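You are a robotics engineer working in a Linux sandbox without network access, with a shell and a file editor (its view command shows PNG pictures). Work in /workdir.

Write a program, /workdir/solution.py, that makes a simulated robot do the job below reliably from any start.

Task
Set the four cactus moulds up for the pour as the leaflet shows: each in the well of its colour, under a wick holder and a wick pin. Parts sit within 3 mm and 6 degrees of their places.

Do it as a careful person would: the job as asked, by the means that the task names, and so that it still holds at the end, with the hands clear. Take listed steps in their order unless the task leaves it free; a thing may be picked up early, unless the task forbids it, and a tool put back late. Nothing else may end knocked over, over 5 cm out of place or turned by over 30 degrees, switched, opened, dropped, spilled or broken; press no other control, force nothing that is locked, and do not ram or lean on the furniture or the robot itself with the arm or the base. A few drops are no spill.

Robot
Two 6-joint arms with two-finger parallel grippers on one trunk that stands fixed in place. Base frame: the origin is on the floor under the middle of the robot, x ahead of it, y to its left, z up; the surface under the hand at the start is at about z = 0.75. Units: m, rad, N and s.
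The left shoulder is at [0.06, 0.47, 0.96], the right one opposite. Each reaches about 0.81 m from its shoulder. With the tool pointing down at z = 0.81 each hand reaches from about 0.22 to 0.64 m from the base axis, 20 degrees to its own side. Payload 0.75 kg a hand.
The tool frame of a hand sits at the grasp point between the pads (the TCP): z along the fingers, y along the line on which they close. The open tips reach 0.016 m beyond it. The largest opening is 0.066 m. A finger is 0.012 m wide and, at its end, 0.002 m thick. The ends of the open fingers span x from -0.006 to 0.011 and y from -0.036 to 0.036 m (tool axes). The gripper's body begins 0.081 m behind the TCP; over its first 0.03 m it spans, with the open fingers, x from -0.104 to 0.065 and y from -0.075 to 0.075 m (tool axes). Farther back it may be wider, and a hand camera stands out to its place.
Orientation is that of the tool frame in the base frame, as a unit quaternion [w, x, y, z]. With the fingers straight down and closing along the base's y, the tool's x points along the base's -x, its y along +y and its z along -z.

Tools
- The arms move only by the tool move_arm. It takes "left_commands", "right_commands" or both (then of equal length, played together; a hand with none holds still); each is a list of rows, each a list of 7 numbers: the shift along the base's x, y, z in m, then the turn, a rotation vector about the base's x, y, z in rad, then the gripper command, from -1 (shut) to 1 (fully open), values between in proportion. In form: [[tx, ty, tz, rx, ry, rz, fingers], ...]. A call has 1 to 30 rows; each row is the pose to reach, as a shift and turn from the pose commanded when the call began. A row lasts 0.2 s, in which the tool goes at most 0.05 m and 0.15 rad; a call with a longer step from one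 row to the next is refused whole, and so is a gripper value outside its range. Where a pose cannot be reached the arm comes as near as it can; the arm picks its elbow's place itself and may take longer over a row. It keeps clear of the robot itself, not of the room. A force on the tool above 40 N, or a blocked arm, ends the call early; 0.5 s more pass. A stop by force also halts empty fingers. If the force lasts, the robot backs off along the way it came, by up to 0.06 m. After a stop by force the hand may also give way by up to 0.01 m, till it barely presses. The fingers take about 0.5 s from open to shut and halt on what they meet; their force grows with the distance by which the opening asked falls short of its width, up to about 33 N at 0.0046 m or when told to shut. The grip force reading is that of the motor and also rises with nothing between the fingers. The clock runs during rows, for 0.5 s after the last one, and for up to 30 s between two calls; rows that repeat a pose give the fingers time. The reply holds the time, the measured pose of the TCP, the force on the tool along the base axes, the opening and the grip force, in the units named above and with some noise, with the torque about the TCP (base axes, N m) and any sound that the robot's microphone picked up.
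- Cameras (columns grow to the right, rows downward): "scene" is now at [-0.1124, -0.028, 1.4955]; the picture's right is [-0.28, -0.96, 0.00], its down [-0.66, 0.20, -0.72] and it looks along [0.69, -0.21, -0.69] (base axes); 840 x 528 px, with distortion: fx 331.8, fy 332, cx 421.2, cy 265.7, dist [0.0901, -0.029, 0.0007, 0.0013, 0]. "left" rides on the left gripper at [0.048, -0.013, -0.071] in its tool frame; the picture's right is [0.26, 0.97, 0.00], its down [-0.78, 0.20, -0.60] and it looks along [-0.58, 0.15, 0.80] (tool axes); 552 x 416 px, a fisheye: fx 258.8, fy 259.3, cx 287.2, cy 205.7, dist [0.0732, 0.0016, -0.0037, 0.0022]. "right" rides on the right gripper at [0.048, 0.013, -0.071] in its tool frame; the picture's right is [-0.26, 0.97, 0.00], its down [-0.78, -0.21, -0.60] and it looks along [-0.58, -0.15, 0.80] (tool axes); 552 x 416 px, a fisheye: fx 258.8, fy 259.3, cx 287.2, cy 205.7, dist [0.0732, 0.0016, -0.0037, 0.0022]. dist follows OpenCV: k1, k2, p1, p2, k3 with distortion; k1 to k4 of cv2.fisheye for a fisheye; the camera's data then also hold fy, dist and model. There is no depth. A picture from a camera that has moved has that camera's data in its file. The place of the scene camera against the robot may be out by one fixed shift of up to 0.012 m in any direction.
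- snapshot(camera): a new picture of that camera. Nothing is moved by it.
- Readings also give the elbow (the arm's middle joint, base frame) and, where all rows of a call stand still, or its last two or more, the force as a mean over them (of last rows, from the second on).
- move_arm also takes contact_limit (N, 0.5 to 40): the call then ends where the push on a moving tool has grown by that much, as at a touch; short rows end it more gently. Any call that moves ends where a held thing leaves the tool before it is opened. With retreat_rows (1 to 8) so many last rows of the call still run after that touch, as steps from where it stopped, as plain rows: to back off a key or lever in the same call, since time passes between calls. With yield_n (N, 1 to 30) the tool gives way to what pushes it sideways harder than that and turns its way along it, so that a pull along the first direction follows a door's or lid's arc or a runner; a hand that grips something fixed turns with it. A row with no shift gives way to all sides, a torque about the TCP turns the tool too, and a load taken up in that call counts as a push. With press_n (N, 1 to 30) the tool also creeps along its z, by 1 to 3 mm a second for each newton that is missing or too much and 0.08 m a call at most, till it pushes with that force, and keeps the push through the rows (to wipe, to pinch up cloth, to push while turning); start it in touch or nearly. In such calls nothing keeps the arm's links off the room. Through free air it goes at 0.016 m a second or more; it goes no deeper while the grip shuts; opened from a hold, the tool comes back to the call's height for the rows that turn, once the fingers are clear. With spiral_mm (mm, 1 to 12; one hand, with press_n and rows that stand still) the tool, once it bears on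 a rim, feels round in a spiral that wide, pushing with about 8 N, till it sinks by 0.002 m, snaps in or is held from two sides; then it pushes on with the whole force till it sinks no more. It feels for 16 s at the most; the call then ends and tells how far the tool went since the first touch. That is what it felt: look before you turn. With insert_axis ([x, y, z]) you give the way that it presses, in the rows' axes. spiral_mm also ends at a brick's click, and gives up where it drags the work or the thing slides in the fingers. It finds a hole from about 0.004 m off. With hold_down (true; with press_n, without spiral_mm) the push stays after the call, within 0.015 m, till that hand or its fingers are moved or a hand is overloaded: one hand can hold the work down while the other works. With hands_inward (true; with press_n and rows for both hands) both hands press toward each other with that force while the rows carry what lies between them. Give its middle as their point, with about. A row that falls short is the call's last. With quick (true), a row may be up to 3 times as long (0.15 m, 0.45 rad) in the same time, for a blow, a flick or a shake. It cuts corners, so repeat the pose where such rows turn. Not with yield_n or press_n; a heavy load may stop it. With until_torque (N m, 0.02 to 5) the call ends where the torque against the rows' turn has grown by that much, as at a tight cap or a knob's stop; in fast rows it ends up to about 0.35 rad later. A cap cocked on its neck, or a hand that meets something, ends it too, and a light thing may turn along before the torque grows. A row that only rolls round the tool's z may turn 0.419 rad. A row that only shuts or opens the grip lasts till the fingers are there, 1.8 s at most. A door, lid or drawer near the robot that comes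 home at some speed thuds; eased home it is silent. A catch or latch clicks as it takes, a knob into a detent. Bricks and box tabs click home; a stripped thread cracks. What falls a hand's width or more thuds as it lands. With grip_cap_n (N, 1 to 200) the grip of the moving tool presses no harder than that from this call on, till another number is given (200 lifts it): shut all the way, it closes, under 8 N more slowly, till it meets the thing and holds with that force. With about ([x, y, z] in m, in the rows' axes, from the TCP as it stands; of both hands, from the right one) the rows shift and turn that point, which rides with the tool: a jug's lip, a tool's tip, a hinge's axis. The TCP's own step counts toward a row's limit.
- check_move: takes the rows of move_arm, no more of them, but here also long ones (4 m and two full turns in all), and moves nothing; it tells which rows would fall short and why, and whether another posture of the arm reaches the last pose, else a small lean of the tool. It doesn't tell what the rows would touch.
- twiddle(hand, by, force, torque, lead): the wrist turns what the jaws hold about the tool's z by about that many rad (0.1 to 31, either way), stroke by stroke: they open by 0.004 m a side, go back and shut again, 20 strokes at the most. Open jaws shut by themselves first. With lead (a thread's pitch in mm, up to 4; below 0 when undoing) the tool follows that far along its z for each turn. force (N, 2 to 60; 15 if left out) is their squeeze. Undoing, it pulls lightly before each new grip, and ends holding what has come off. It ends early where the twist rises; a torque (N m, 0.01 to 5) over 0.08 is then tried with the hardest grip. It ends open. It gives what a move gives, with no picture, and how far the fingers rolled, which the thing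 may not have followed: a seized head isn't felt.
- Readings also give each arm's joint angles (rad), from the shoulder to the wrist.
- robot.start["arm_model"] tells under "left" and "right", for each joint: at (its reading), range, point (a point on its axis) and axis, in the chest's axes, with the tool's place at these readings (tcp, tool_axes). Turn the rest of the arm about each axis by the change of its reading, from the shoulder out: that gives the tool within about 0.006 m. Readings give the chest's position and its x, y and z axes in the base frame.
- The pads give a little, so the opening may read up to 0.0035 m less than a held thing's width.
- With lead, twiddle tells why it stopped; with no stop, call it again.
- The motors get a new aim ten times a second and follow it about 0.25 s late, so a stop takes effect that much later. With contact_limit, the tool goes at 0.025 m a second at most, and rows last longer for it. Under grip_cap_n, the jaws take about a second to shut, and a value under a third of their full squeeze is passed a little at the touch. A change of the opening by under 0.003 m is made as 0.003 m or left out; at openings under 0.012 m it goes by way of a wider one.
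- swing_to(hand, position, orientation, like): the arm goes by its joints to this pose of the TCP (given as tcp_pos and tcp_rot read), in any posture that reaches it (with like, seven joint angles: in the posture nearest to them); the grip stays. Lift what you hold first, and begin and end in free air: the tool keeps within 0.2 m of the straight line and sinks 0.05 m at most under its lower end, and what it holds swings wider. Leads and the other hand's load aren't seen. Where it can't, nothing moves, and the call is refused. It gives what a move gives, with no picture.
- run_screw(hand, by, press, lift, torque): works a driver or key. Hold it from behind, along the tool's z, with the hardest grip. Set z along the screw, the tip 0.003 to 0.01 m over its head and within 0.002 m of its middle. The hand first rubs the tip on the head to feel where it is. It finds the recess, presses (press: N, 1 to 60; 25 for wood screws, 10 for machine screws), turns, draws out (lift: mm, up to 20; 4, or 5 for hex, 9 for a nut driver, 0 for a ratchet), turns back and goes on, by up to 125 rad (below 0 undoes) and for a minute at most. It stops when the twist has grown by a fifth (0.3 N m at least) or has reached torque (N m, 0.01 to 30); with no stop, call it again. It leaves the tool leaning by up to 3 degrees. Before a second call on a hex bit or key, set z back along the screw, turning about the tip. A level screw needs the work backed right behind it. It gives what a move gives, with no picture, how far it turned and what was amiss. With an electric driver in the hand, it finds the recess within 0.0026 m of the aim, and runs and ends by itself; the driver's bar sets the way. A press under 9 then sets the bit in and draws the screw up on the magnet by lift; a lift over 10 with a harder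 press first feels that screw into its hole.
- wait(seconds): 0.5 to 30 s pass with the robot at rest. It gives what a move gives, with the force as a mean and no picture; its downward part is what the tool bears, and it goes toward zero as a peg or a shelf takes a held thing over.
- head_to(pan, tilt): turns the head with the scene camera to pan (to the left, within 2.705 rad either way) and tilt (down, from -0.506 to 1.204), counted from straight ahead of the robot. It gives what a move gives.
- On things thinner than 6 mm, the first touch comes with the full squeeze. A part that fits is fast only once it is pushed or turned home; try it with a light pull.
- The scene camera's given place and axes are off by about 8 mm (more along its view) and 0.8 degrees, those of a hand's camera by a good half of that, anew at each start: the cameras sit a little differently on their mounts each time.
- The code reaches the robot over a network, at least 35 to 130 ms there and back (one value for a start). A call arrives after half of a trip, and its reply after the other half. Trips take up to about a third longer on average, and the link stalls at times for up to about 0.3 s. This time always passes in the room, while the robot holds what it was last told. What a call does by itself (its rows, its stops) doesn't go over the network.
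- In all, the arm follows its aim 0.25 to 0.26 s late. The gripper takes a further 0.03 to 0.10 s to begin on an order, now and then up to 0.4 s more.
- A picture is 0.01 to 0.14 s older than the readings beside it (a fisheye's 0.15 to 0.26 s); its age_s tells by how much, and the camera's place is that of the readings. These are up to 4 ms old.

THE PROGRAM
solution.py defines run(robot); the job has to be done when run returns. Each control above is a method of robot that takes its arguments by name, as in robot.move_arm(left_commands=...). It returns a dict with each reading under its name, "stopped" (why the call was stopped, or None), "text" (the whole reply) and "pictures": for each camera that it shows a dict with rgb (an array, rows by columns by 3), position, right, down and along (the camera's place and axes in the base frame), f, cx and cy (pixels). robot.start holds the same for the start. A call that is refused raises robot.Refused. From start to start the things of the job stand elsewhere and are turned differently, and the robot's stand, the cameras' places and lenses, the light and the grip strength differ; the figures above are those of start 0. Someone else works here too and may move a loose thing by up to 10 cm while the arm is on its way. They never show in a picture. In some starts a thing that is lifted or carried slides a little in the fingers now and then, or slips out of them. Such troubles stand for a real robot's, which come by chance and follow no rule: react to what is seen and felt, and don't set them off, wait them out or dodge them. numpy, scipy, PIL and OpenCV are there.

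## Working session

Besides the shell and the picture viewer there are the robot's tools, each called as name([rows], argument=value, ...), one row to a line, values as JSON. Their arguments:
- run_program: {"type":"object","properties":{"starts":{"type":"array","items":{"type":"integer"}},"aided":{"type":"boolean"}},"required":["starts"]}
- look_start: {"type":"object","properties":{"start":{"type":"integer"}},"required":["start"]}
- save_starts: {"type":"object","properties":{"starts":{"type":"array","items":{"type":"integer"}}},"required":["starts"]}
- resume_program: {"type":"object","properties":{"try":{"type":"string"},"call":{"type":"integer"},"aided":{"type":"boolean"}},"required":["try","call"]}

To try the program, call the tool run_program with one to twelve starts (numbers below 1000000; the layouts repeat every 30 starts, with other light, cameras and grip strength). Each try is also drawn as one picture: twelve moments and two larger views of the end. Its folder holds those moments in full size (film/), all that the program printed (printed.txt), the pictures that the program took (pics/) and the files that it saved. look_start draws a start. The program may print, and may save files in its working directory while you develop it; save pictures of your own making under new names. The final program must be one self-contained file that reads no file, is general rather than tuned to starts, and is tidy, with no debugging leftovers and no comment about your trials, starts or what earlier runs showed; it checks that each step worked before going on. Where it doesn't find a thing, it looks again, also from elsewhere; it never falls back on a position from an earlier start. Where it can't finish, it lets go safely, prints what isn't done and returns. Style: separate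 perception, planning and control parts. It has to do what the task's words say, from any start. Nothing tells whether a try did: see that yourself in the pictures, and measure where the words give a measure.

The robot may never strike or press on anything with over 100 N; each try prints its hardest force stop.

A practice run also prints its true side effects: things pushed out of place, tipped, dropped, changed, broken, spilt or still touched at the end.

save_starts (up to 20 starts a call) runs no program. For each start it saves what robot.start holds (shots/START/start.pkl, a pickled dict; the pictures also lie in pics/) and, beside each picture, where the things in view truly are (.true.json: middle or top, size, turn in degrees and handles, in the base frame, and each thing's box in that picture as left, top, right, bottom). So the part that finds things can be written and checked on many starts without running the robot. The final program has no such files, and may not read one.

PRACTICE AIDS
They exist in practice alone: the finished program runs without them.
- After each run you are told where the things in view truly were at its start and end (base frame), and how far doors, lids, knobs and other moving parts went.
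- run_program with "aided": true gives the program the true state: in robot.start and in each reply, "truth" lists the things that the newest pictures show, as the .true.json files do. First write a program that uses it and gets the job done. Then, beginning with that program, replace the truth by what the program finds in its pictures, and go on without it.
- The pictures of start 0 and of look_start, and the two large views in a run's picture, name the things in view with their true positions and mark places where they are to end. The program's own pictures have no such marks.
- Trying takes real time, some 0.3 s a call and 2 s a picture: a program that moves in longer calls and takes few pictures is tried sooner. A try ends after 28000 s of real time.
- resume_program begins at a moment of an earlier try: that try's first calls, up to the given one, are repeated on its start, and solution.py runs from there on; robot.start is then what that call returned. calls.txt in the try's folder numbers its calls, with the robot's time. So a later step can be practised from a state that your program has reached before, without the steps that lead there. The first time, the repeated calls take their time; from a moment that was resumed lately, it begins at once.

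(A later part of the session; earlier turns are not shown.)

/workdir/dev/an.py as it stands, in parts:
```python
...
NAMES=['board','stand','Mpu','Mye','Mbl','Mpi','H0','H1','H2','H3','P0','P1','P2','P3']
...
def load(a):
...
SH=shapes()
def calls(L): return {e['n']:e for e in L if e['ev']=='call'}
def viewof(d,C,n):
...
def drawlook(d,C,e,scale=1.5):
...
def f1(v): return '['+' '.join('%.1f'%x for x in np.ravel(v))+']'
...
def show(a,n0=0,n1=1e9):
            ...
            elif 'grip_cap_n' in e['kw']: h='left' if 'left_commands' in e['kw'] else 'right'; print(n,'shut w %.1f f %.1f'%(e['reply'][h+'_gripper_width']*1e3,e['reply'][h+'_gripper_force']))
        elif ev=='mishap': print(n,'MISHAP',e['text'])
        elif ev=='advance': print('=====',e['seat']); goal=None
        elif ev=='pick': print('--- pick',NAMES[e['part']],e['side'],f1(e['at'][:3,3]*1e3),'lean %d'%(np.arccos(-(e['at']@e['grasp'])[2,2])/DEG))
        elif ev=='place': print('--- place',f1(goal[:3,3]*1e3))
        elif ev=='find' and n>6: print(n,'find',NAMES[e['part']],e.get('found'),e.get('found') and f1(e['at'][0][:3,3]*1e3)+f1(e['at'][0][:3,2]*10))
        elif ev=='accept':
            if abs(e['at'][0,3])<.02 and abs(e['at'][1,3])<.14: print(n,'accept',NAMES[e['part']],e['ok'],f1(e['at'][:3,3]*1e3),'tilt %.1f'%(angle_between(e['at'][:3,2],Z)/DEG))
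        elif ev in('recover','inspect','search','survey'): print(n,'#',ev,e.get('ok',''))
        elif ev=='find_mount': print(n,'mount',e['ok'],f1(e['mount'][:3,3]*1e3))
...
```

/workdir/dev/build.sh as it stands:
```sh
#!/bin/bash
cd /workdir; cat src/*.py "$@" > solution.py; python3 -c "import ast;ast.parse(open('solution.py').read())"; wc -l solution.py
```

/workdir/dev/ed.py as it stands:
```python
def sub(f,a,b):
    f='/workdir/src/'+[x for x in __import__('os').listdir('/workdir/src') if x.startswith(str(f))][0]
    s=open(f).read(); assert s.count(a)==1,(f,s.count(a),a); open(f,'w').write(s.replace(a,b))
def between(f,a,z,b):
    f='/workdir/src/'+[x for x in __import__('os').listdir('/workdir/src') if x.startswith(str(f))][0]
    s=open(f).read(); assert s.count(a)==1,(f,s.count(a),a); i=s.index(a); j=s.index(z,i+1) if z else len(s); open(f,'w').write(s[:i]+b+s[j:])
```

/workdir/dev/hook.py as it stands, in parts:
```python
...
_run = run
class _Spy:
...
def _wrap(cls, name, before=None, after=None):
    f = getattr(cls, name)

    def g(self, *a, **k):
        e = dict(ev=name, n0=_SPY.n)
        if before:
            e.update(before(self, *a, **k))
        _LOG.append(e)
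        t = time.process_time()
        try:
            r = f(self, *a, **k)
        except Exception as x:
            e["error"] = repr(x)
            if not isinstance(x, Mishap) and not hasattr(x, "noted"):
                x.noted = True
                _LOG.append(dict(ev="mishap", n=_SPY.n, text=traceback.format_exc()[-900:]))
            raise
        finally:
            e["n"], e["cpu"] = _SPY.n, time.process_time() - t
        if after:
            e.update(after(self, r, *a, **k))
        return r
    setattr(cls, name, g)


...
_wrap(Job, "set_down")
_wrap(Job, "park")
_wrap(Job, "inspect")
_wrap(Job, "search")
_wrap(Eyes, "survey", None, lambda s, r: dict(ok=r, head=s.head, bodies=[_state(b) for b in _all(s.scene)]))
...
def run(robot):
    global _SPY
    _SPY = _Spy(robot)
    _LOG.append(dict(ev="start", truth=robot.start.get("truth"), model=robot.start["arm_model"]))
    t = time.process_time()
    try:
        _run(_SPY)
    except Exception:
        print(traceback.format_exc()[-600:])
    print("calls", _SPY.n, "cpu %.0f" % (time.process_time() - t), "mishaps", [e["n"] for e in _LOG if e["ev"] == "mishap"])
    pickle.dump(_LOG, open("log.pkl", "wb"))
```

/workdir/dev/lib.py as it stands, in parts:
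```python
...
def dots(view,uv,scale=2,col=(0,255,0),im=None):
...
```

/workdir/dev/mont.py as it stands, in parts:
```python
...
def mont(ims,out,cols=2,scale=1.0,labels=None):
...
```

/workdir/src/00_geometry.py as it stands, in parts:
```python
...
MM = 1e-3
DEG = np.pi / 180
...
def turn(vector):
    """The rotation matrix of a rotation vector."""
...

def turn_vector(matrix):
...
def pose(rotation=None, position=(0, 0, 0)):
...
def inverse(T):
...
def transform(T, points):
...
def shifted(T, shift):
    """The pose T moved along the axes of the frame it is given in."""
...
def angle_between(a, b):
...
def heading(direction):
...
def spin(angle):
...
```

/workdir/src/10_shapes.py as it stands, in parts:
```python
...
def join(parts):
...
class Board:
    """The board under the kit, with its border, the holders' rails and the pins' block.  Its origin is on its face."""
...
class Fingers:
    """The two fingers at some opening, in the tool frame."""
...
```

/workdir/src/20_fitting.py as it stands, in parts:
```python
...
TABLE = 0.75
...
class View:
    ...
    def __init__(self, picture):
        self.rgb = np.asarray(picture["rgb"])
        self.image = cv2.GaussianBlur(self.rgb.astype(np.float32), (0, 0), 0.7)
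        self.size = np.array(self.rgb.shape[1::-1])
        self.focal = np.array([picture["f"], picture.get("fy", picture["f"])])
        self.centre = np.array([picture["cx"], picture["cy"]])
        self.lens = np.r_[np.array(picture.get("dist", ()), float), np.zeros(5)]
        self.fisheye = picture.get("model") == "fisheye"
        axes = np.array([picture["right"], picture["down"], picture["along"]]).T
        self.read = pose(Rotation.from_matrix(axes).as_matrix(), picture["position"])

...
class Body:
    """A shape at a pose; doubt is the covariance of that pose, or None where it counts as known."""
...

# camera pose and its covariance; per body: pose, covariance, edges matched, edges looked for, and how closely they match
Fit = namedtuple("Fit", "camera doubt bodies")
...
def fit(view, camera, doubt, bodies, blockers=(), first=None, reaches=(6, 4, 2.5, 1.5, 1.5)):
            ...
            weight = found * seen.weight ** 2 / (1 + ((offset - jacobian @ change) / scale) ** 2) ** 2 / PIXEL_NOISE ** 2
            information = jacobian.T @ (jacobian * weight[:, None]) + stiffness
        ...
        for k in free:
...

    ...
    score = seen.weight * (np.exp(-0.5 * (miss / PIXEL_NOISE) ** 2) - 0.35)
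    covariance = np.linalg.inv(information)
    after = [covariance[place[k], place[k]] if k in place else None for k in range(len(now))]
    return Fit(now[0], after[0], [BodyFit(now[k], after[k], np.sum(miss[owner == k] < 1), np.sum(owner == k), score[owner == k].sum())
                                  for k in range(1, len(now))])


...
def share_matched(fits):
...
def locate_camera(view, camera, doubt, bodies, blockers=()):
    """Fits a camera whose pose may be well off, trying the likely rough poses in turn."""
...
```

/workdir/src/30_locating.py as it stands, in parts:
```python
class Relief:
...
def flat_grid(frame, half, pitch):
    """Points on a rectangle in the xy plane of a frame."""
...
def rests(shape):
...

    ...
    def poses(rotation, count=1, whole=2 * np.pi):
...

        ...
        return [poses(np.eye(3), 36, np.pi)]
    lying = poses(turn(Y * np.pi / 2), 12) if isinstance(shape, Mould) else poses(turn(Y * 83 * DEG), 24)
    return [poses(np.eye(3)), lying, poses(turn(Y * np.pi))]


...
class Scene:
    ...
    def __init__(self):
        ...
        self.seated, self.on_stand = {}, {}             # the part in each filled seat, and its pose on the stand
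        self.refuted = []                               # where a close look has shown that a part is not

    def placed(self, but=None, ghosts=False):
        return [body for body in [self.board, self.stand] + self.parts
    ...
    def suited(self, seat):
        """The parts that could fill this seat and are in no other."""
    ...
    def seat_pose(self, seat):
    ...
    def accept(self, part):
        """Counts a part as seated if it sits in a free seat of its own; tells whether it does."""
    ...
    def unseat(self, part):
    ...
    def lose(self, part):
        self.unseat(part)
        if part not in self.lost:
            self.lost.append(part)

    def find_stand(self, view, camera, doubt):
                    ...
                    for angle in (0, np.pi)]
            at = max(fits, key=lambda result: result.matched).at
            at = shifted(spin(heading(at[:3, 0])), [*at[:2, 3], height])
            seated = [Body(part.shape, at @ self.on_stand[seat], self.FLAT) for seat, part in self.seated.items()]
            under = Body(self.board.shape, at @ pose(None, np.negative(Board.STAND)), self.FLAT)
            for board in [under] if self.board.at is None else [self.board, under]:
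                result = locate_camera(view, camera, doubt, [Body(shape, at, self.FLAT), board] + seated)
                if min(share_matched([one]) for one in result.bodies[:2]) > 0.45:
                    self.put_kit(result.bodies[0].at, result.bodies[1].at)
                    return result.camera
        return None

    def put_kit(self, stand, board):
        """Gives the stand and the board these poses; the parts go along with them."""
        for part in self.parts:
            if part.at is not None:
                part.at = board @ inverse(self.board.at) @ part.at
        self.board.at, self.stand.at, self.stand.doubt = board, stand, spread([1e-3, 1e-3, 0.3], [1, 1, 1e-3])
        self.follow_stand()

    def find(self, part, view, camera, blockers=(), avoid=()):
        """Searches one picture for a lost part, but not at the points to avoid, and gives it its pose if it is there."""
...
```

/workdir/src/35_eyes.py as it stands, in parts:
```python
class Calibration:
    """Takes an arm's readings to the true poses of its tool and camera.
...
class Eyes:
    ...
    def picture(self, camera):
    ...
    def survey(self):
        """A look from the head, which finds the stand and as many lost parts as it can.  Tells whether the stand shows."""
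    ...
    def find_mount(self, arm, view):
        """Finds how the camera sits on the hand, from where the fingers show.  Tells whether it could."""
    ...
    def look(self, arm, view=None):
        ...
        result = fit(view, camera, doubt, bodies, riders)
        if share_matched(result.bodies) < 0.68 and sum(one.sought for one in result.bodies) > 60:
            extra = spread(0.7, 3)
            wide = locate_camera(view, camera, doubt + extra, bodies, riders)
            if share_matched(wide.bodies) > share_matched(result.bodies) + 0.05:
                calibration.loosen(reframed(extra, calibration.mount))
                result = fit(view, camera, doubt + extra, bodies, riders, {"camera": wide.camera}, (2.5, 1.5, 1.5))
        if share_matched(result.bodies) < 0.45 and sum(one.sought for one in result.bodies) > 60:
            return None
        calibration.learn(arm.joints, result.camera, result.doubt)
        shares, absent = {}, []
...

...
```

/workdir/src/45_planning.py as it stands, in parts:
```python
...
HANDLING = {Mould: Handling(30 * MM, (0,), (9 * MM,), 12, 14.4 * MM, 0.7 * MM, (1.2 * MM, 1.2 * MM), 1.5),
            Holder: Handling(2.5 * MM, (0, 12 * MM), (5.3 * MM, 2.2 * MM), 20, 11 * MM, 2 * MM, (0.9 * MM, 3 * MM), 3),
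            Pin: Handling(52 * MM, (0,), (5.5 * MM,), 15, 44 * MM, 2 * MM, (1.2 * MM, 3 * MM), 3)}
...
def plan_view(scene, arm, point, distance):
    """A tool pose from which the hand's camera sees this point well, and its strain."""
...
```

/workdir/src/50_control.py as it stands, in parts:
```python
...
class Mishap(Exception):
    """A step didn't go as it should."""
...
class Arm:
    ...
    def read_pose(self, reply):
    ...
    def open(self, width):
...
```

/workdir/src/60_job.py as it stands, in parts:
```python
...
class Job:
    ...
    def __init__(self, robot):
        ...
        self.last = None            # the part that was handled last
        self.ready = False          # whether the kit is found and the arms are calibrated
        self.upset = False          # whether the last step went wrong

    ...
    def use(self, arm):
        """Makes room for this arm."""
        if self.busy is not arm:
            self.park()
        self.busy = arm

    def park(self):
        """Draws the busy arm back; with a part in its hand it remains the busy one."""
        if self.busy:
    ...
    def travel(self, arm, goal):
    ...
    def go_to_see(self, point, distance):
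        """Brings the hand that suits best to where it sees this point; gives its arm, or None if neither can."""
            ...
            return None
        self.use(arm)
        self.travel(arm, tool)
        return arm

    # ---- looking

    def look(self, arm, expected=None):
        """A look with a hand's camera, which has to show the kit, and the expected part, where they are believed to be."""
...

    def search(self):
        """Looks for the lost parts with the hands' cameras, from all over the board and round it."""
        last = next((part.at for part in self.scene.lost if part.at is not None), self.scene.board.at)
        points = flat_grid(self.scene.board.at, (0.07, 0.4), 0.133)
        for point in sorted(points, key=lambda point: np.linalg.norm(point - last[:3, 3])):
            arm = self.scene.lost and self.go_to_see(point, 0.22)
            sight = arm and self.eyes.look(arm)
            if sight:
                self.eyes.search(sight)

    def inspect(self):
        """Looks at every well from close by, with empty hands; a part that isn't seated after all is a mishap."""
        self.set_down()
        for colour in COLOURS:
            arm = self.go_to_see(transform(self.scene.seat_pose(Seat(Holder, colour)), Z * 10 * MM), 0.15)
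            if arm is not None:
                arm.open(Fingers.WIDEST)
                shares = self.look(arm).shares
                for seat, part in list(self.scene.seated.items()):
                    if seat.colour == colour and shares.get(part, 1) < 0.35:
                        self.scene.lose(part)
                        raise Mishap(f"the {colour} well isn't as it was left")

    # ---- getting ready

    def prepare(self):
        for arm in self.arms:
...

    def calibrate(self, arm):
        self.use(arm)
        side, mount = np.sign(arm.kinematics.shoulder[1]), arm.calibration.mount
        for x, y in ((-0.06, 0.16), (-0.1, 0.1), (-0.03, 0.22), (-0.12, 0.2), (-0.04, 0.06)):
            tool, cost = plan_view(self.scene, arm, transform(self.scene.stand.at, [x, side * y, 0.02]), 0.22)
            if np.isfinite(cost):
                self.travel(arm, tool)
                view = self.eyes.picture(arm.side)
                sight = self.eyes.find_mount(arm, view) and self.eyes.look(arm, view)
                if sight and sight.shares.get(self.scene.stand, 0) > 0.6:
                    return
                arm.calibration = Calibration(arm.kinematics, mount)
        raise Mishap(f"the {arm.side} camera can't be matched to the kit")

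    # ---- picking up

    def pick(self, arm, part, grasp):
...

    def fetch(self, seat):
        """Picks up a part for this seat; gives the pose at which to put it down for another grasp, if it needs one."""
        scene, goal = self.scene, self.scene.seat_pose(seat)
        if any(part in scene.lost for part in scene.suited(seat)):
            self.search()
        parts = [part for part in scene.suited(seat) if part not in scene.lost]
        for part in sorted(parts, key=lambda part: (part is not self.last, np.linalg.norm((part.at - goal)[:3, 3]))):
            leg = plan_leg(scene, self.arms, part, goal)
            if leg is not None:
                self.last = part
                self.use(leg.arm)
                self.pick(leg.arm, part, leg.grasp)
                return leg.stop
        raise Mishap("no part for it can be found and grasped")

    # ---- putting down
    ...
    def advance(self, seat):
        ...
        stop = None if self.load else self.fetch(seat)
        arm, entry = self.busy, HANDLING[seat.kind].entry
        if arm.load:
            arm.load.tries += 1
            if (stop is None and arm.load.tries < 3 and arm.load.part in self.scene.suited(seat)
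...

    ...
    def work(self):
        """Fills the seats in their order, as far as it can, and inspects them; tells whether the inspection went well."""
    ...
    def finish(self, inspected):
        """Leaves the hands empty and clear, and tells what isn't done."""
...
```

```bash
cd /workdir && cat > /tmp/e2.py <<'EOF'
exec(open('/workdir/dev/ed.py').read())
sub(20,'''        self.fisheye = picture.get("model") == "fisheye"
''','''        self.fisheye = picture.get("model") == "fisheye"
        self.plain = 0.55 / MM if self.fisheye else 0       # pixels per metre from which on an edge has to show
''')
sub(20,'''    covariance = np.linalg.inv(information)
''','''    judged = owner * (np.abs(np.sum(pull * seen.outward, 1)) >= view.plain)
    covariance = np.linalg.inv(information)
''')
sub(20,"np.sum(miss[owner == k] < 1), np.sum(owner == k), score[owner == k].sum())","np.sum(miss[judged == k] < 1), np.sum(judged == k), score[owner == k].sum())")
sub(20,"per body: pose, covariance, edges matched, edges looked for, and how closely they match","per body: pose, covariance, plain edges matched and looked for, and how closely all match")
sub(30,'''poses(turn(Y * np.pi / 2), 12) if isinstance(shape, Mould) else poses(turn(Y * 83 * DEG), 24)''','''poses(turn(Y * np.pi / 2), 12 if isinstance(shape, Mould) else 24)''')
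between(30,"            at = max(fits, key=lambda result: result.matched).at","    def put_kit",'''            at = max(fits, key=lambda result: result.matched).at
            for board in [None] if self.board.at is None else [self.board, None]:
                result = self.fit_kit(view, camera, doubt, at, board)
                if board is None and np.linalg.norm((result.camera - camera)[:3, 3]) > 10 * MM:
                    result = self.fit_kit(view, camera, doubt, camera @ inverse(result.camera) @ result.bodies[0].at, None)
                if (min(share_matched([one]) for one in result.bodies[:2]) > 0.45
                        and np.linalg.norm((result.camera - camera)[:3, 3]) < 35 * MM):
                    self.put_kit(result.bodies[0].at, result.bodies[1].at)
                    return result.camera
        return None

    def fit_kit(self, view, camera, doubt, stand, board):
        """Fits the camera, a level stand near this pose, and this board or else one that lies duly under that stand."""
        at = shifted(spin(heading(stand[:3, 0])), [*stand[:2, 3], TABLE + Board.THICKNESS])
        board = board or Body(self.board.shape, at @ pose(None, np.negative(Board.STAND)), self.FLAT)
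        seated = [Body(part.shape, at @ self.on_stand[seat], self.FLAT) for seat, part in self.seated.items()]
        return locate_camera(view, camera, doubt, [Body(self.stand.shape, at, self.FLAT), board] + seated)

''')
sub(30,'''        self.refuted = []                               # where a close look has shown that a part is not
''','''        self.refuted = []                               # where a close look has shown that a part is not
        self.strayed = set()                            # parts that were lost and haven't been examined since
''')
sub(30,'''        self.unseat(part)
        if part not in self.lost:''','''        self.unseat(part)
        self.strayed.add(part)
        if part not in self.lost:''')
sub(35,'''        if share_matched(result.bodies) < 0.68 and sum(one.sought for one in result.bodies) > 60:
''','''        if share_matched(result.bodies) < 0.68 and sum(one.sought for one in result.bodies) > 30:
''')
sub(35,'''            if share_matched(wide.bodies) > share_matched(result.bodies) + 0.05:
''','''            if (share_matched(wide.bodies) > share_matched(result.bodies) + 0.05
                    and share_matched(wide.bodies[:2]) > share_matched(result.bodies[:2]) - 0.15):
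''')
sub(35,'''        if share_matched(result.bodies) < 0.45 and sum(one.sought for one in result.bodies) > 60:
            return None
''','''        if (share_matched(result.bodies) < 0.45 and share_matched(result.bodies[:2]) < 0.7
                and sum(one.sought for one in result.bodies) > 30):
            return None
''')
between(60,"    def search(self):","    def inspect(self):",'''    def search(self):
        """Looks for the lost parts with the hands' cameras, from all over the board and round it."""
        last = next((part.at for part in self.scene.lost if part.at is not None), self.scene.board.at)
        points = flat_grid(self.scene.board.at, (0.07, 0.4), 0.133)
        for point in sorted(points, key=lambda point: np.linalg.norm(point - last[:3, 3])):
            arm = self.scene.lost and self.go_to_see(point, 0.22)
            sight = arm and self.eyes.look(arm)
            if sight:
                self.eyes.search(sight)
        self.sought = set(self.scene.lost)

    def examine(self, part):
        """Finds a part anew from close by, as a look from afar may mistake how it lies."""
        scene, middle = self.scene, transform(part.at, part.shape.middle)
        arm = self.go_to_see(middle, 0.16)
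        if arm is not None:
            scene.lose(part)
            sight = self.look(arm)
            scene.find(part, sight.view, sight.camera, sight.riders)
            if part in scene.lost:
                scene.refuted.append(middle)
                raise Mishap("a part isn't where it seemed to be")
            scene.accept(part)
        scene.strayed.discard(part)

''')
sub(60,'''        self.use(arm)
        self.travel(arm, tool)
        return arm
''','''        self.use(arm)
        self.travel(arm, tool)
        arm.open(Fingers.WIDEST)
        return arm
''')
sub(60,'''                arm.open(Fingers.WIDEST)
                shares = self.look(arm).shares''','''                shares = self.look(arm).shares''')
between(60,"    def fetch(self, seat):","        parts = [part for part",'''    def fetch(self, seat):
        """Picks up a part for this seat; gives the pose at which to put it down for another grasp, if it needs one."""
        scene = self.scene
        missing = set(scene.suited(seat)) & set(scene.lost)
        if missing - self.sought or missing == set(scene.suited(seat)):
            self.search()
        for part in scene.suited(seat):
            if part in scene.strayed and part not in scene.lost:
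                self.examine(part)
        if seat in scene.seated:
            return None
        goal = scene.seat_pose(seat)
''')
sub(60,'''                return leg.stop
        raise''','''                return leg.stop
            scene.strayed.add(part)
        raise''')
sub(60,'''        self.ready = False  ''','''        self.sought = set()         # the parts that the last search didn't find
        self.ready = False  ''')
between(60,"    def calibrate(self, arm):","    # ---- picking up",'''    def calibrate(self, arm):
        """Learns afresh where the arm truly is, from a wide view of the kit."""
        self.use(arm)
        side, mount = np.sign(arm.kinematics.shoulder[1]), arm.calibration.mount
        for x, y in ((-0.06, 0.16), (-0.1, 0.1), (-0.03, 0.22), (-0.12, 0.2), (-0.04, 0.06)):
            arm.calibration = Calibration(arm.kinematics, mount)
            tool, cost = plan_view(self.scene, arm, transform(self.scene.stand.at, [x, side * y, 0.02]), 0.22)
            if np.isfinite(cost):
                self.travel(arm, tool)
                view = self.eyes.picture(arm.side)
                sight = (self.ready or self.eyes.find_mount(arm, view)) and self.eyes.look(arm, view)
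                if sight and min(sight.shares.get(self.scene.stand, 0), sight.shares.get(self.scene.board, 1) + 0.1) > 0.65:
                    return
        raise Mishap(f"the {arm.side} camera can't be matched to the kit")

''')
sub(60,'''            self.park()
            self.eyes.survey()
''','''            self.park()
            self.eyes.survey()
        if arm and sight is None:
            self.calibrate(arm)
''')
sub(60,'''        arm, entry = self.busy, HANDLING[seat.kind].entry
        if arm.load:
''','''        arm, entry = self.busy, HANDLING[seat.kind].entry
        if self.load:
''')
EOF
python3 /tmp/e2.py && cat dev/t1.py && cat dev/reload.py | head -30
```

```text
import sys; A=sys.argv[1:]; sys.argv=['x','none']
exec(open('/workdir/dev/an.py').read())
for run in A:
    d,L=load(run); C=calls(L); n=[k for k in sorted(C) if C[k]['name']=='snapshot' and C[k]['kw']['camera']=='scene'][0]
    v=viewof(d,C,n); sc=Scene(); ey=Eyes(None,sc); ey.picture=lambda c: v; t=time.time(); ok=ey.survey(); t=time.time()-t
    K=kit((0,0)); K=[inverse(K[0].at)@b.at for b in K[2:]]; out=[]
    for part in sc.parts:
        if part in sc.lost: out.append('LOST'); continue
        rel=inverse(sc.stand.at)@part.at; e=min(((rel-k)[:3,3] for k in K),key=np.linalg.norm)
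        out.append('%.0f/%.0f'%(np.linalg.norm(e)*1e3,angle_between(rel[:3,2],Z)/DEG))
    print(run,ok,f1(sc.stand.at[:2,3]*1e3),' '.join(out),'t %.1f'%t)
# replays the in-hand tracking of a run with the present code
import sys; A=sys.argv[1:]; sys.argv=['x','none']
exec(open('/workdir/dev/an.py').read())
from types import SimpleNamespace as NS
d,L=load(A[0]); C=calls(L); n0,n1=int(A[1]),int(A[2]); ld=None; scene=Scene(); eyes=Eyes(None,scene); B=[scene.board,scene.stand]+scene.parts; ims=[]
for e in L:
    if e['ev']!='look' or e.get('camera') is None or not n0<=e['n']<=n1: continue
    if not e['load']: ld=None; prev=e; continue
    for b,s in zip(B,e['bodies']): b.at,b.doubt=s
    first=ld is None
    if first: ld=Load(B[e['held']],e['load0'][0],e['width'])
    arm=NS(load=ld,calibration=NS(mount=e['mount']),tool=e['tool'],width=e['width']); v=viewof(d,C,e['n']); at0=ld.at
    t=time.time(); sh=eyes.follow_load(arm,v,e['camera'],Body(Fingers(e['width']),inverse(e['mount']))); t=time.time()-t
    if first and not isinstance(ld.shape,Pin): eyes.gauge_load(arm,prev['bodies'][e['held']][0])
    T=e['tool']@ld.at; tr=truthof(C,e,T)
    print(e['n'],'%d%%'%(100*sh),'w %.1f'%(e['width']*1e3),'d',f1(change_between(inverse(at0),inverse(ld.at))*SC),'tilt %.1f'%(angle_between(T[:3,2],Z)/DEG),tr and 'E'+f1(tr[0])+' t%d'%tr[1],'%.1fs'%t)
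    if str(e['n']) in A[3:]: ims.append(drawlook(d,C,dict(e,load=(ld.bias@ld.at,None)),1.7))
if ims: mont(ims,'/workdir/v/a.png',2,1,A[3:])
```

```bash
cd /workdir && dev/build.sh dev/hook.py && python3 dev/t1.py 017_start0 017_start1 017_start3 017_start4 017_start6 017_start10 016_start27 016_start28; ls shots | wc -l; cat dev/lib.py | head -40
```

```text
2029 solution.py
017_start0 True [411.9 -72.2] 1/0 2/0 1/0 1/0 4/0 4/0 4/0 3/0 4/0 2/0 5/0 4/0 t 9.7
017_start1 True [451.9 -73.1] 2/0 2/0 2/0 2/0 3/0 3/0 3/0 3/0 3/0 3/0 4/0 4/0 t 9.1
017_start3 True [417.5 -137.1] 1/0 2/0 2/0 2/0 3/0 2/1 3/0 3/1 3/0 3/0 3/0 3/0 t 9.4
017_start4 True [523.9 -237.0] 3/0 4/0 4/0 3/0 2/0 2/0 2/0 2/0 2/0 1/0 2/0 2/0 t 10.5
017_start6 True [510.8 -120.2] 2/0 2/0 2/0 2/0 2/0 2/0 2/0 2/0 2/0 2/0 2/0 2/0 t 10.8
017_start10 True [445.6 -127.3] 2/0 2/0 2/0 2/0 2/0 2/0 2/0 1/0 2/0 2/0 2/0 2/0 t 9.8
016_start27 True [447.8 -190.7] 1/0 2/0 2/0 2/0 2/0 2/0 2/0 2/0 3/0 3/0 3/0 3/0 t 9.9
016_start28 True [426.6 -174.1] 1/0 2/0 2/0 2/0 3/0 2/0 3/0 3/0 3/0 4/0 3/0 3/0 t 9.5
30
import glob,pickle,sys,time,json
exec(''.join(open(f).read() for f in sorted(glob.glob('/workdir/src/*.py'))))
sys.path.insert(0,'/workdir/dev')
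from mont import mont
np.set_printoptions(precision=2,suppress=True,linewidth=200)
def q2R(q): return Rotation.from_quat([q[1],q[2],q[3],q[0]]).as_matrix()
def dots(view,uv,scale=2,col=(0,255,0),im=None):
    if im is None: im=cv2.resize(view.rgb[...,::-1],None,fx=scale,fy=scale,interpolation=cv2.INTER_CUBIC)
    for u in np.asarray(uv).reshape(-1,2):
        if np.all(np.abs(u)<5000): cv2.circle(im,(int(((u[0]+.5)*scale-.5)*8),int(((u[1]+.5)*scale-.5)*8)),7,col,-1,cv2.LINE_AA,3)
    return im
def overlay(view,camera,bodies,blockers=(),scale=1.6):
    im=dots(view,[],scale)
    for b in bodies:
        e=moved_edges(visible_edges(view,camera,b,list(bodies)+list(blockers)),inverse(camera)@b.at)
        if not len(e.point): continue
        px,n,_=edge_pixels(view,e); o,f=search_edges(view,px,n,e.step,1.5); g=f&(np.abs(o)<1)
        dots(view,px[g],scale,(0,255,0),im); dots(view,px[~g],scale,(0,0,255),im)
    return im
SC=np.array([57.296]*3+[1e3]*3)
def kit(S,d=True):
    S=np.array([S[0],S[1],0.759]); B=[Body(Stand(),pose(None,S)),Body(Board(),pose(None,S+[-0.06,0,0]))]
    B+=[Body(Holder(),pose(None,S+[0,-0.21-0.04*i,0.012])) for i in range(4)]
    B+=[Body(Pin(),pose(None,S+[-0.13,-0.17-0.05*i,0.003])) for i in range(4)]
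    B+=[Body(Mould(c),pose(None,S+o),spread(0.01,[2,2,.01]) if d else None) for c,o in zip(COLOURS,([-.1,.217,0],[0,.217,0],[-.1,.305,0],[0,.305,0]))]
    return B
```

```bash
cd /workdir && cat > dev/x3.py <<'EOF'


# ---- experiment: injected drops
DROP = {Mould: 0.35, Holder: 0.35, Pin: 0.35}
MAXDROPS = 5


class _Dropper:
    def __init__(self, robot):
        self._r, self.start, self.Refused = robot, robot.start, robot.Refused
        self.rng = np.random.default_rng(int(abs(robot.start["right_tcp_pos"][0]) * 1e4 + abs(robot.start["left_force"][0]) * 1e3))
        self.load, self.left, self.drops = None, None, 0

    def __getattr__(self, name):
        return getattr(self._r, name)

    def move_arm(self, **kw):
        job, rng = self.job, self.rng
        if job.load is not self.load:
            self.load, self.left = job.load, None
            if job.load and self.drops < MAXDROPS and rng.random() < DROP[type(job.load.shape)]:
                self.left = int(rng.integers(8, 48))
        key = "left_commands" if "left_commands" in kw else "right_commands"
        rows = np.array(kw[key])
        if self.left is None or not job.load or rows[0, 6] > -1:
            return self._r.move_arm(**kw)
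        if self.left >= len(rows):
            self.left -= len(rows)
            return self._r.move_arm(**kw)
        rows = rows[:self.left + 3].copy()
        rows[self.left:, 6] = min(1, 2 * (job.busy.width + 0.014) / 0.066 - 1)
        self.left, self.drops = None, self.drops + 1
        reply = self._r.move_arm(**{key: rows.tolist()})
        aim = job.busy.aim
        aim = pose(turn(rows[-1, 3:6]) @ aim[:3, :3], aim[:3, 3] + rows[-1, :3])
        now = job.busy.read_pose(reply)
        row = [*(now - aim)[:3, 3], *turn_vector(now[:3, :3] @ aim[:3, :3].T), -1]
        reply = dict(self._r.move_arm(**{key: [row] * 6}))
        reply["stopped"] = "DROP " + type(job.load.shape).__name__
        return reply


def run(robot):
    robot = _Dropper(robot)
    robot.job = job = Job(robot)
    job.finish(job.work())
EOF
python3 - <<'EOF'
s=open('/workdir/dev/hook.py').read()
s=s.replace("    setattr(cls, name, g)","    g.__name__ = name\n    setattr(cls, name, g)").replace('_wrap(Job, "park")','_wrap(Job, "park")\n_wrap(Job, "examine")\n_wrap(Job, "calibrate")')
s=s.replace('''    t = time.process_time()
    try:
        _run(_SPY)''','''    t = time.process_time()
    import builtins
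    said = []

    def short(*a):
        text = " ".join(map(str, a))
        said.append(text)
        if len(said) <= 14 or text.startswith("not done"):
            builtins.print(_SPY.n, text[:70].replace("the ", ""))
    globals()["print"] = short
    try:
        _run(_SPY)''').replace('''        print(traceback.format_exc()[-600:])
    print("calls", _SPY.n, "cpu %.0f" % (time.process_time() - t), "mishaps", [e["n"] for e in _LOG if e["ev"] == "mishap"])''','''        builtins.print(traceback.format_exc()[-600:])
    builtins.print("calls", _SPY.n, "cpu %.0f" % (time.process_time() - t), "mishaps", sum(e["ev"] == "mishap" for e in _LOG))''')
open('/workdir/dev/hook.py','w').write(s)
s=open('/workdir/dev/an.py').read()
s=s.replace("ev in('recover','inspect','search','survey')","ev in('recover','inspect','search','survey','examine','calibrate','set_down')")
open('/workdir/dev/an.py','w').write(s)
EOF
dev/build.sh dev/x3.py dev/hook.py
```

```text
2087 solution.py
```

run_program(starts=[35,37,36,47], aided=true)

```text
start 35: the program ran to its end; ended at 781 s after 464 calls; force stops 0; side effects: none; picture: runs/018_start35/film.png
truly, at the start (base frame, m): pink cactus mould middle [0.415, 0.185, 0.779], turned -90.0 degrees; three-hole wick holder middle [0.415, -0.33, 0.773], turned -90.0 degrees; wick pin middle [0.285, -0.29, 0.792], turned -90.0 degrees; blue cactus mould middle [0.315, 0.185, 0.779], turned -90.0 degrees; three-hole wick holder middle [0.415, -0.37, 0.773], turned -90.0 degrees; wick pin middle [0.285, -0.34, 0.792], turned -90.0 degrees; yellow cactus mould middle [0.415, 0.097, 0.779], turned -90.0 degrees; three-hole wick holder middle [0.415, -0.41, 0.773], turned -90.0 degrees; wick pin middle [0.285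, -0.39, 0.792], turned -90.0 degrees; purple cactus mould middle [0.315, 0.097, 0.779], turned -90.0 degrees; three-hole wick holder middle [0.415, -0.45, 0.773], turned -90.0 degrees; wick pin middle [0.285, -0.44, 0.792], turned -90.0 degrees; mould stand middle [0.415, -0.12, 0.789], turned -90.0 degrees; cactus mould board middle [0.355, -0.12, 0.778], turned -90.0 degrees; kitchen scale tare button middle [0.539, -0.03, 0.769], slid to -0.0 (shut 0.0, open 0.002); seven-cup succulent mould middle [0.561, -0.163, 0.836], turned -80.0 degrees
truly, at the end (base frame, m): pink cactus mould middle [0.415, -0.001, 0.787], turned -90.0 degrees; three-hole wick holder middle [0.414, -0.001, 0.81], turned -90.0 degrees; wick pin middle [0.415, -0.001, 0.799], turned -92.0 degrees; blue cactus mould middle [0.415, -0.08, 0.787], turned 45.0 degrees; three-hole wick holder middle [0.415, -0.081, 0.81], turned -90.0 degrees; wick pin middle [0.415, -0.08, 0.799], turned -90.0 degrees; yellow cactus mould middle [0.415, -0.16, 0.787], turned 179.0 degrees; three-hole wick holder middle [0.415, -0.16, 0.81], turned -90.0 degrees; wick pin middle [0.413, -0.17, 0.796], turned -126.0 degrees; purple cactus mould middle [0.416, -0.24, 0.787], turned -90.0 degrees; three-hole wick holder middle [0.415, -0.24, 0.81], turned -90.0 degrees; wick pin middle [0.415, -0.159, 0.801], turned -77.0 degrees; small flower mould middle [0.534, -0.633, 0.756], turned -65.0 degrees; flat daisy mould middle [0.573, -0.561, 0.755], turned -77.0 degrees; cactus mould middle [0.537, -0.688, 0.769], turned -90.0 degrees; ink pad middle [0.6, 0.445, 0.758], turned -90.0 degrees
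truly, parts that move: kitchen scale tare button slides from 0 (shut) to 2 (open) mm: -0 at the start, -0 to -0 on the way, -0 at the end; tool case lid turns from 0 (shut) to 100 (open) degrees: -0 at the start, -0 to -0 on the way, -0 at the end
125 advance: left arm stopped: DROP Mould
126 advance: left hand has lost its part
150 advance: right arm stopped: DROP Mould
151 advance: right hand has lost its part
333 advance: right arm stopped: DROP Pin
348 advance: a part isn't where it was
355 advance: a part isn't where it seemed to be
368 advance: a part isn't where it was
412 advance: no part for it can be found and grasped
416 advance: no part for it can be found and grasped
420 advance: no part for it can be found and grasped
424 advance: no part for it can be found and grasped
428 advance: no part for it can be found and grasped
432 advance: no part for it can be found and grasped
464 not done: pin at purple well
calls 464 cpu 64 mishaps 17

start 37: the program ran to its end; ended at 1192 s after 702 calls; force stops 0; side effects: none; picture: runs/018_start37/film.png
truly, at the start (base frame, m): pink cactus mould middle [0.415, 0.235, 0.779], turned -90.0 degrees; three-hole wick holder middle [0.415, -0.28, 0.773], turned -90.0 degrees; wick pin middle [0.285, -0.24, 0.792], turned -90.0 degrees; blue cactus mould middle [0.315, 0.235, 0.779], turned -90.0 degrees; three-hole wick holder middle [0.415, -0.32, 0.773], turned -90.0 degrees; wick pin middle [0.285, -0.29, 0.792], turned -90.0 degrees; yellow cactus mould middle [0.415, 0.147, 0.779], turned -90.0 degrees; three-hole wick holder middle [0.415, -0.36, 0.773], turned -90.0 degrees; wick pin middle [0.285, -0.34, 0.792], turned -90.0 degrees; purple cactus mould middle [0.315, 0.147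, 0.779], turned -90.0 degrees; three-hole wick holder middle [0.415, -0.4, 0.773], turned -90.0 degrees; wick pin middle [0.285, -0.39, 0.792], turned -90.0 degrees; mould stand middle [0.415, -0.07, 0.789], turned -90.0 degrees; cactus mould board middle [0.355, -0.07, 0.778], turned -90.0 degrees; seven-cup succulent mould middle [0.561, -0.113, 0.836], turned -80.0 degrees; kitchen scale tare button middle [0.539, 0.02, 0.769], slid to -0.0 (shut 0.0, open 0.002)
truly, at the end (base frame, m): pink cactus mould middle [0.416, 0.05, 0.787], turned -90.0 degrees; three-hole wick holder middle [0.415, 0.049, 0.81], turned -90.0 degrees; wick pin middle [0.285, -0.24, 0.792], turned -92.0 degrees; blue cactus mould middle [0.415, -0.031, 0.787], turned -90.0 degrees; three-hole wick holder middle [0.415, -0.031, 0.81], turned -90.0 degrees; wick pin middle [0.333, -0.098, 0.766], turned -121.0 degrees; yellow cactus mould middle [0.415, -0.111, 0.787], turned 158.0 degrees; three-hole wick holder middle [0.415, -0.111, 0.81], turned -90.0 degrees; wick pin middle [0.414, -0.031, 0.799], turned -95.0 degrees; purple cactus mould middle [0.415, -0.19, 0.787], turned 179.0 degrees; three-hole wick holder middle [0.415, -0.191, 0.81], turned -90.0 degrees; wick pin middle [0.415, -0.111, 0.799], turned -94.0 degrees; small flower mould middle [0.534, -0.583, 0.756], turned -65.0 degrees; cactus mould middle [0.537, -0.638, 0.769], turned -90.0 degrees; flat daisy mould middle [0.573, -0.511, 0.755], turned -77.0 degrees; ink pad middle [0.6, 0.495, 0.758], turned -90.0 degrees
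truly, parts that move: kitchen scale tare button slides from 0 (shut) to 2 (open) mm: -0 at the start, -0 to -0 on the way, -0 at the end; tool case lid turns from 0 (shut) to 100 (open) degrees: -0 at the start, -0 to -0 on the way, -0 at the end
84 advance: part has come to sit too badly in fingers
140 advance: left arm stopped: DROP Mould
144 advance: left hand has lost its part
268 advance: right arm stopped: DROP Holder
289 advance: right arm stopped: DROP Holder
387 advance: right arm stopped: DROP Pin
398 advance: a part isn't where it seemed to be
409 advance: a part isn't where it seemed to be
419 advance: a part isn't where it seemed to be
429 advance: a part isn't where it seemed to be
457 advance: part has come to sit too badly in fingers
489 advance: right arm stopped: DROP Pin
499 advance: a part isn't where it seemed to be
519 advance: a part isn't where it seemed to be
702 not done: pin at pink well
702 not done: pin at purple well
calls 702 cpu 110 mishaps 26

start 36: the program ran to its end; ended at 935 s after 539 calls; force stops 0; side effects: none; picture: runs/018_start36/film.png
truly, at the start (base frame, m): pink cactus mould middle [0.515, 0.185, 0.779], turned -90.0 degrees; three-hole wick holder middle [0.515, -0.33, 0.773], turned -90.0 degrees; wick pin middle [0.385, -0.29, 0.792], turned -90.0 degrees; blue cactus mould middle [0.415, 0.185, 0.779], turned -90.0 degrees; three-hole wick holder middle [0.515, -0.37, 0.773], turned -90.0 degrees; wick pin middle [0.385, -0.34, 0.792], turned -90.0 degrees; yellow cactus mould middle [0.515, 0.097, 0.779], turned -90.0 degrees; three-hole wick holder middle [0.515, -0.41, 0.773], turned -90.0 degrees; wick pin middle [0.385, -0.39, 0.792], turned -90.0 degrees; purple cactus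 mould middle [0.415, 0.097, 0.779], turned -90.0 degrees; three-hole wick holder middle [0.515, -0.45, 0.773], turned -90.0 degrees; wick pin middle [0.385, -0.44, 0.792], turned -90.0 degrees; cactus mould board middle [0.455, -0.12, 0.778], turned -90.0 degrees; mould stand middle [0.515, -0.12, 0.789], turned -90.0 degrees; seven-cup succulent mould middle [0.661, -0.163, 0.836], turned -80.0 degrees; kitchen scale tare button middle [0.639, -0.03, 0.769], slid to -0.0 (shut 0.0, open 0.002)
truly, at the end (base frame, m): pink cactus mould middle [0.515, 0.0, 0.787], turned -90.0 degrees; three-hole wick holder middle [0.515, -0.001, 0.81], turned 90.0 degrees; wick pin middle [0.514, 0.0, 0.799], turned -88.0 degrees; blue cactus mould middle [0.516, -0.08, 0.787], turned -90.0 degrees; three-hole wick holder middle [0.515, -0.08, 0.81], turned -90.0 degrees; wick pin middle [0.515, -0.08, 0.799], turned -88.0 degrees; yellow cactus mould middle [0.515, -0.161, 0.787], turned -90.0 degrees; three-hole wick holder middle [0.515, -0.159, 0.81], turned -90.0 degrees; wick pin middle [0.515, -0.16, 0.799], turned -91.0 degrees; purple cactus mould middle [0.514, -0.237, 0.796], turned -41.0 degrees; three-hole wick holder middle [0.515, -0.45, 0.773], turned -90.0 degrees; wick pin middle [0.385, -0.44, 0.792], turned -90.0 degrees; small flower mould middle [0.634, -0.633, 0.756], turned -65.0 degrees
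truly, parts that move: kitchen scale tare button slides from 0 (shut) to 2 (open) mm: -0 at the start, -0 to -0 on the way, -0 at the end; tool case lid turns from 0 (shut) to 100 (open) degrees: -0 at the start, -0 to -0 on the way, -0 at the end
30 advance: right arm stopped: DROP Mould
31 advance: right hand has lost its part
55 advance: right arm stopped: DROP Mould
56 advance: right hand has lost its part
66 advance: a part isn't where it seemed to be
91 advance: right arm stopped: DROP Mould
92 advance: right hand has lost its part
117 advance: right arm stopped: DROP Mould
118 advance: right hand has lost its part
193 advance: left arm stopped: DROP Mould
194 advance: left hand has lost its part
539 not done: mould at purple well
539 not done: holder at purple well
539 not done: pin at purple well
calls 539 cpu 63 mishaps 11

start 47: the program ran to its end; ended at 943 s after 552 calls; force stops 0; side effects: none; picture: runs/018_start47/film.png
truly, at the start (base frame, m): pink cactus mould middle [0.465, 0.085, 0.779], turned -90.0 degrees; three-hole wick holder middle [0.465, -0.43, 0.773], turned -90.0 degrees; wick pin middle [0.335, -0.39, 0.792], turned -90.0 degrees; blue cactus mould middle [0.365, 0.085, 0.779], turned -90.0 degrees; three-hole wick holder middle [0.465, -0.47, 0.773], turned -90.0 degrees; wick pin middle [0.335, -0.44, 0.792], turned -90.0 degrees; yellow cactus mould middle [0.465, -0.003, 0.779], turned -90.0 degrees; three-hole wick holder middle [0.465, -0.51, 0.773], turned -90.0 degrees; wick pin middle [0.335, -0.49, 0.792], turned -90.0 degrees; purple cactus mould middle [0.365, -0.003, 0.779], turned -90.0 degrees; three-hole wick holder middle [0.465, -0.55, 0.773], turned -90.0 degrees; wick pin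 middle [0.335, -0.54, 0.792], turned -90.0 degrees; brown mailer box middle [0.602, 0.2, 0.763], turned -88.0 degrees; mould stand middle [0.465, -0.22, 0.789], turned -90.0 degrees; cactus mould board middle [0.405, -0.22, 0.778], turned -90.0 degrees; round candle glass middle [0.61, 0.06, 0.773], turned -90.0 degrees
truly, at the end (base frame, m): pink cactus mould middle [0.465, -0.101, 0.787], turned -157.0 degrees; three-hole wick holder middle [0.465, -0.1, 0.81], turned -90.0 degrees; wick pin middle [0.465, -0.1, 0.799], turned -89.0 degrees; blue cactus mould middle [0.466, -0.18, 0.787], turned -85.0 degrees; three-hole wick holder middle [0.465, -0.18, 0.81], turned -90.0 degrees; wick pin middle [0.334, -0.44, 0.792], turned -89.0 degrees; yellow cactus mould middle [0.465, -0.259, 0.787], turned -90.0 degrees; three-hole wick holder middle [0.465, -0.261, 0.81], turned -90.0 degrees; wick pin middle [0.465, -0.18, 0.799], turned -90.0 degrees; purple cactus mould middle [0.466, -0.34, 0.787], turned -91.0 degrees; three-hole wick holder middle [0.465, -0.341, 0.81], turned -90.0 degrees; wick pin middle [0.465, -0.261, 0.799], turned -87.0 degrees; cactus mould board middle [0.405, -0.22, 0.778], turned -90.0 degrees; mould stand middle [0.465, -0.22, 0.789], turned -90.0 degrees; pink heart mould middle [0.634, -0.441, 0.756], turned -87.0 degrees; seven-cup succulent mould middle [0.611, -0.263, 0.836], turned -80.0 degrees
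truly, parts that move: kitchen scale tare button slides from 0 (shut) to 2 (open) mm: -0 at the start, -0 to -0 on the way, -0 at the end; tool case lid turns from 0 (shut) to 100 (open) degrees: -0 at the start, -0 to -0 on the way, -0 at the end; heat dial turns from 0 (shut) to 252 (open) degrees: 0 at the start, 0 to 0 on the way, 0 at the end
71 advance: right arm stopped: DROP Mould
102 advance: a part isn't where it was
131 advance: right arm stopped: DROP Mould
132 advance: right hand has lost its part
216 advance: right arm stopped: DROP Holder
373 advance: right arm stopped: DROP Pin
383 advance: a part isn't where it seemed to be
396 advance: a part isn't where it was
408 advance: a part isn't where it seemed to be
418 advance: a part isn't where it seemed to be
486 advance: no part for it can be found and grasped
490 advance: no part for it can be found and grasped
494 advance: no part for it can be found and grasped
498 advance: no part for it can be found and grasped
552 not done: pin at purple well
calls 552 cpu 76 mishaps 20
```

```bash
cd /workdir && cat > dev/drops.py <<'EOF'
# lists events round lost parts, with the truth of whatever is out of its usual places
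exec(open('/workdir/dev/an.py').read().split('\nif __name__')[0])
def odd(C,n,S):
    while n>0 and not C[n]['reply'].get('truth'): n-=1
    out=[]
    for t in C[n]['reply'].get('truth',[]):
        k={'cactus mould':'M','wick holder':'H','wick pin':'P'}.get(' '.join(t['name'].split()[-2:]))
        if not k or t['name']=='cactus mould': continue
        c=(np.array(t['centre'])-S)*1e3
        home=[(0,y,z) for y in(-120,-40,40,120) for z in(28,51,40)]+[(0,-210-40*i,14.5) for i in range(4)]+[(-130,-170-50*i,33) for i in range(4)]+[(x,y,20) for x in(0,-100) for y in(217,305)]
        if np.linalg.norm(home-c,axis=1).min()>3.5 or t['tilt']>3: out.append(k+f1(c)+'t%d y%d'%(t['tilt'],t['yaw']))
    return ' '.join(out)
def standS(C): return np.array([*[t for c in C.values() for t in c['reply'].get('truth',[]) if t['name']=='mould stand'][0]['centre'][:2],.759])
if __name__=='__main__':
    d,L=load(sys.argv[1]); C=calls(L); S=standS(C); n0,n1=(list(map(int,sys.argv[2:]))+[0,1e9][len(sys.argv)-2:])[:2]; last=None
    for e in L:
        n=e.get('n',0)
        if e['ev'] in('look','survey') and e.get('bodies') and e['bodies'][1][0] is not None: ST=e['bodies'][1][0]
        if not max(n0,7)<=n<=n1: continue
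        if e['ev']=='mishap': print(n,'MISHAP',e['text'][-300:])
        elif e['ev']=='find':
            s=''
            if e['found']:
                T=inverse(ST)@e['at'][0]; s=f1(transform(T,[0,0,SH[e['part']].HEIGHT/2])*1e3)+'t%d z%d x%d'%(angle_between(T[:3,2],Z)/DEG,heading(T[:3,2])/DEG,heading(T[:3,0])/DEG)
            o=odd(C,n,S); print(n,'  find',NAMES[e['part']],C[n]['kw'].get('camera'),s or '-','| '+o if o!=last else ''); last=o
        elif e['ev']=='pick': print(e['n0'],'pick',NAMES[e['part']],e['side'],'tilt %d'%(angle_between(e['at'][:3,2],Z)/DEG),'lean %d'%(np.arccos(-(e['at']@e['grasp'])[2,2])/DEG))
        elif e['ev']=='place': print(e['n0'],'place',f1((inverse(ST)@e['goal'])[:3,3]*1e3),'tilt %d'%(angle_between(e['goal'][:3,2],Z)/DEG))
        elif e['ev'] in('examine','search','calibrate','set_down','inspect'): print(e['n0'],'#',e['ev'])
EOF
python3 dev/drops.py 018_start35 330 416; python3 dev/drops.py 018_start37 385 560;  python3 dev/drops.py 018_start47 370 490
```

```text
320 pick P1 right tilt 0 lean 0
330 place [-0.2 -40.4 10.1] tilt 0
333 MISHAP the right arm stopped: DROP Pin
337   find P1 right - | P[-3.0 -49.0 37.0]t21 y-100
340   find P1 scene [-44.2 54.4 40.6]t1 z1 x0 
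340 # examine
343   find P1 right [-4.7 -57.8 34.5]t0 z114 x1 
343 pick P1 right tilt 0 lean 8
348 MISHAP a part isn't where it was
352   find P1 right [-2.8 -55.5 34.5]t0 z105 x0 
352 # examine
355   find P1 right - 
355 MISHAP a part isn't where it seemed to be
359   find P1 right - 
362   find P1 scene [-40.6 54.2 35.0]t3 z0 x0 
362 # examine
365   find P1 right [-4.0 -57.1 34.5]t1 z-117 x1 
365 pick P1 right tilt 1 lean 9
368 MISHAP a part isn't where it was
372   find P1 right - 
375   find P1 scene [104.8 126.7 -2.0]t89 z-99 x-103 
375 # examine
375 pick P3 right tilt 0 lean 0
385 place [-0.2 -40.4 10.1] tilt 0
405 # examine
412   find P1 left [106.7 188.2 -4.3]t93 z-89 x91 | P[-2.0 -50.0 37.0]t23 y-126
412 MISHAP no part for it can be found and grasped
416 # examine
416 MISHAP no part for it can be found and grasped
377 pick P0 right tilt 0 lean 16
387 MISHAP the right arm stopped: DROP Pin
391   find P0 right - | 
395   find P0 scene [-129.3 -170.3 33.0]t0 z11 x1 
395 # examine
398   find P0 right - 
398 MISHAP a part isn't where it seemed to be
402   find P0 right - 
406   find P0 scene [-44.4 -103.8 40.4]t1 z42 x1 
406 # examine
409   find P0 right - 
409 MISHAP a part isn't where it seemed to be
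413   find P0 right - 
416   find P0 scene [-11.9 48.4 40.2]t0 z10 x0 
416 # examine
419   find P0 right - 
419 MISHAP a part isn't where it seemed to be
423   find P0 right - 
426   find P0 scene [-10.0 -108.6 84.1]t178 z76 x-179 
426 # examine
429   find P0 right - 
429 MISHAP a part isn't where it seemed to be
433   find P0 right - 
436   find P0 scene [-206.1 -502.0 -0.7]t88 z96 x95 
436 # examine
436 pick P1 right tilt 0 lean 15
447 place [-0.5 120.0 10.2] tilt 0
457 MISHAP the part has come to sit too badly in the fingers
460 # set_down
460 place [-129.8 -219.3 3.1] tilt 0
474 # examine
474 pick P1 right tilt 0 lean 21
486 place [-0.5 120.0 10.2] tilt 0
489 MISHAP the right arm stopped: DROP Pin
493   find P1 right - | P[-82.0 -28.0 7.0]t90 y-121
496   find P1 scene [-102.2 -16.7 30.0]t178 z44 x178 
496 # examine
499   find P1 right - 
499 MISHAP a part isn't where it seemed to be
503   find P1 right - 
506   find P1 scene - 
506 # search
510   find P1 right - 
513   find P1 right - 
516   find P1 right [-129.9 -169.4 33.1]t0 z9 x-1 
516 # examine
519   find P1 right - 
519 MISHAP a part isn't where it seemed to be
523   find P1 right - 
527   find P1 scene - 
527 # search
531   find P1 right [-129.8 -169.7 33.1]t0 z11 x0 
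531 # examine
534   find P1 right - 
534 MISHAP a part isn't where it seemed to be
538   find P1 right - 
542   find P1 scene - 
542 # search
546   find P1 right [-129.9 -169.7 33.2]t0 z13 x-1 
546 # examine
549   find P1 right - 
549 MISHAP a part isn't where it seemed to be
553   find P1 right - 
557   find P1 scene - 
363 pick P3 right tilt 0 lean 8
373 MISHAP the right arm stopped: DROP Pin
377   find P3 right - | 
380   find P3 scene [-131.1 -220.1 32.8]t0 z-18 x0 
380 # examine
383   find P3 right - 
383 MISHAP a part isn't where it seemed to be
387   find P3 right [-219.7 -387.1 21.0]t177 z174 x177 
387 # examine
390   find P3 right [-247.5 -459.2 21.2]t178 z35 x-179 
390 pick P3 right tilt 178 lean 51
396 MISHAP a part isn't where it was
400   find P3 right - 
405   find P3 scene [-12.1 51.5 85.3]t178 z-27 x179 
405 # examine
408   find P3 right - 
408 MISHAP a part isn't where it seemed to be
412   find P3 right - 
415   find P3 scene [-27.5 -103.6 56.2]t88 z-11 x-11 
415 # examine
418   find P3 right - 
418 MISHAP a part isn't where it seemed to be
422   find P3 right - 
425   find P3 scene [-244.3 324.7 21.4]t176 z-2 x-179 
425 # examine
429   find P3 left [110.3 132.0 -2.3]t89 z118 x125 
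432 pick P0 right tilt 0 lean 8
442 place [-0.4 39.7 10.7] tilt 0
462 # examine
462 pick P2 right tilt 0 lean 8
472 place [0.1 -40.4 9.5] tilt 0
486 # examine
486 MISHAP no part for it can be found and grasped
490 # examine
490 MISHAP no part for it can be found and grasped
```

```bash
cd /workdir && cat > dev/multi.py <<'EOF'
exec(open('/workdir/dev/an.py').read().split('\nif __name__')[0])
cols,scale=int(sys.argv[1]),float(sys.argv[2]); ims=[]; cache={}
for a in sys.argv[3:]:
    r,n=a.split(':'); raw=n.endswith('r'); n=int(n.rstrip('r'))
    if r not in cache: d,L=load(r); cache[r]=(d,L,calls(L))
    d,L,C=cache[r]; e=[e for e in L if e['ev']=='look' and e['n']==n]
    im=drawlook(d,C,e[0],scale) if e and not raw else dots(viewof(d,C,n),[],scale)
    ims.append(cv2.resize(im,(int(552*scale),int(416*scale))) if im.shape[1]!=int(552*scale) else im)
mont(ims,'/workdir/v/a.png',cols,1,sys.argv[3:])
EOF
python3 dev/multi.py 3 1.1 018_start35:343r 018_start35:348r 018_start37:398r 018_start37:499r 018_start37:493r 018_start47:383r
```

```text
(no output)
```

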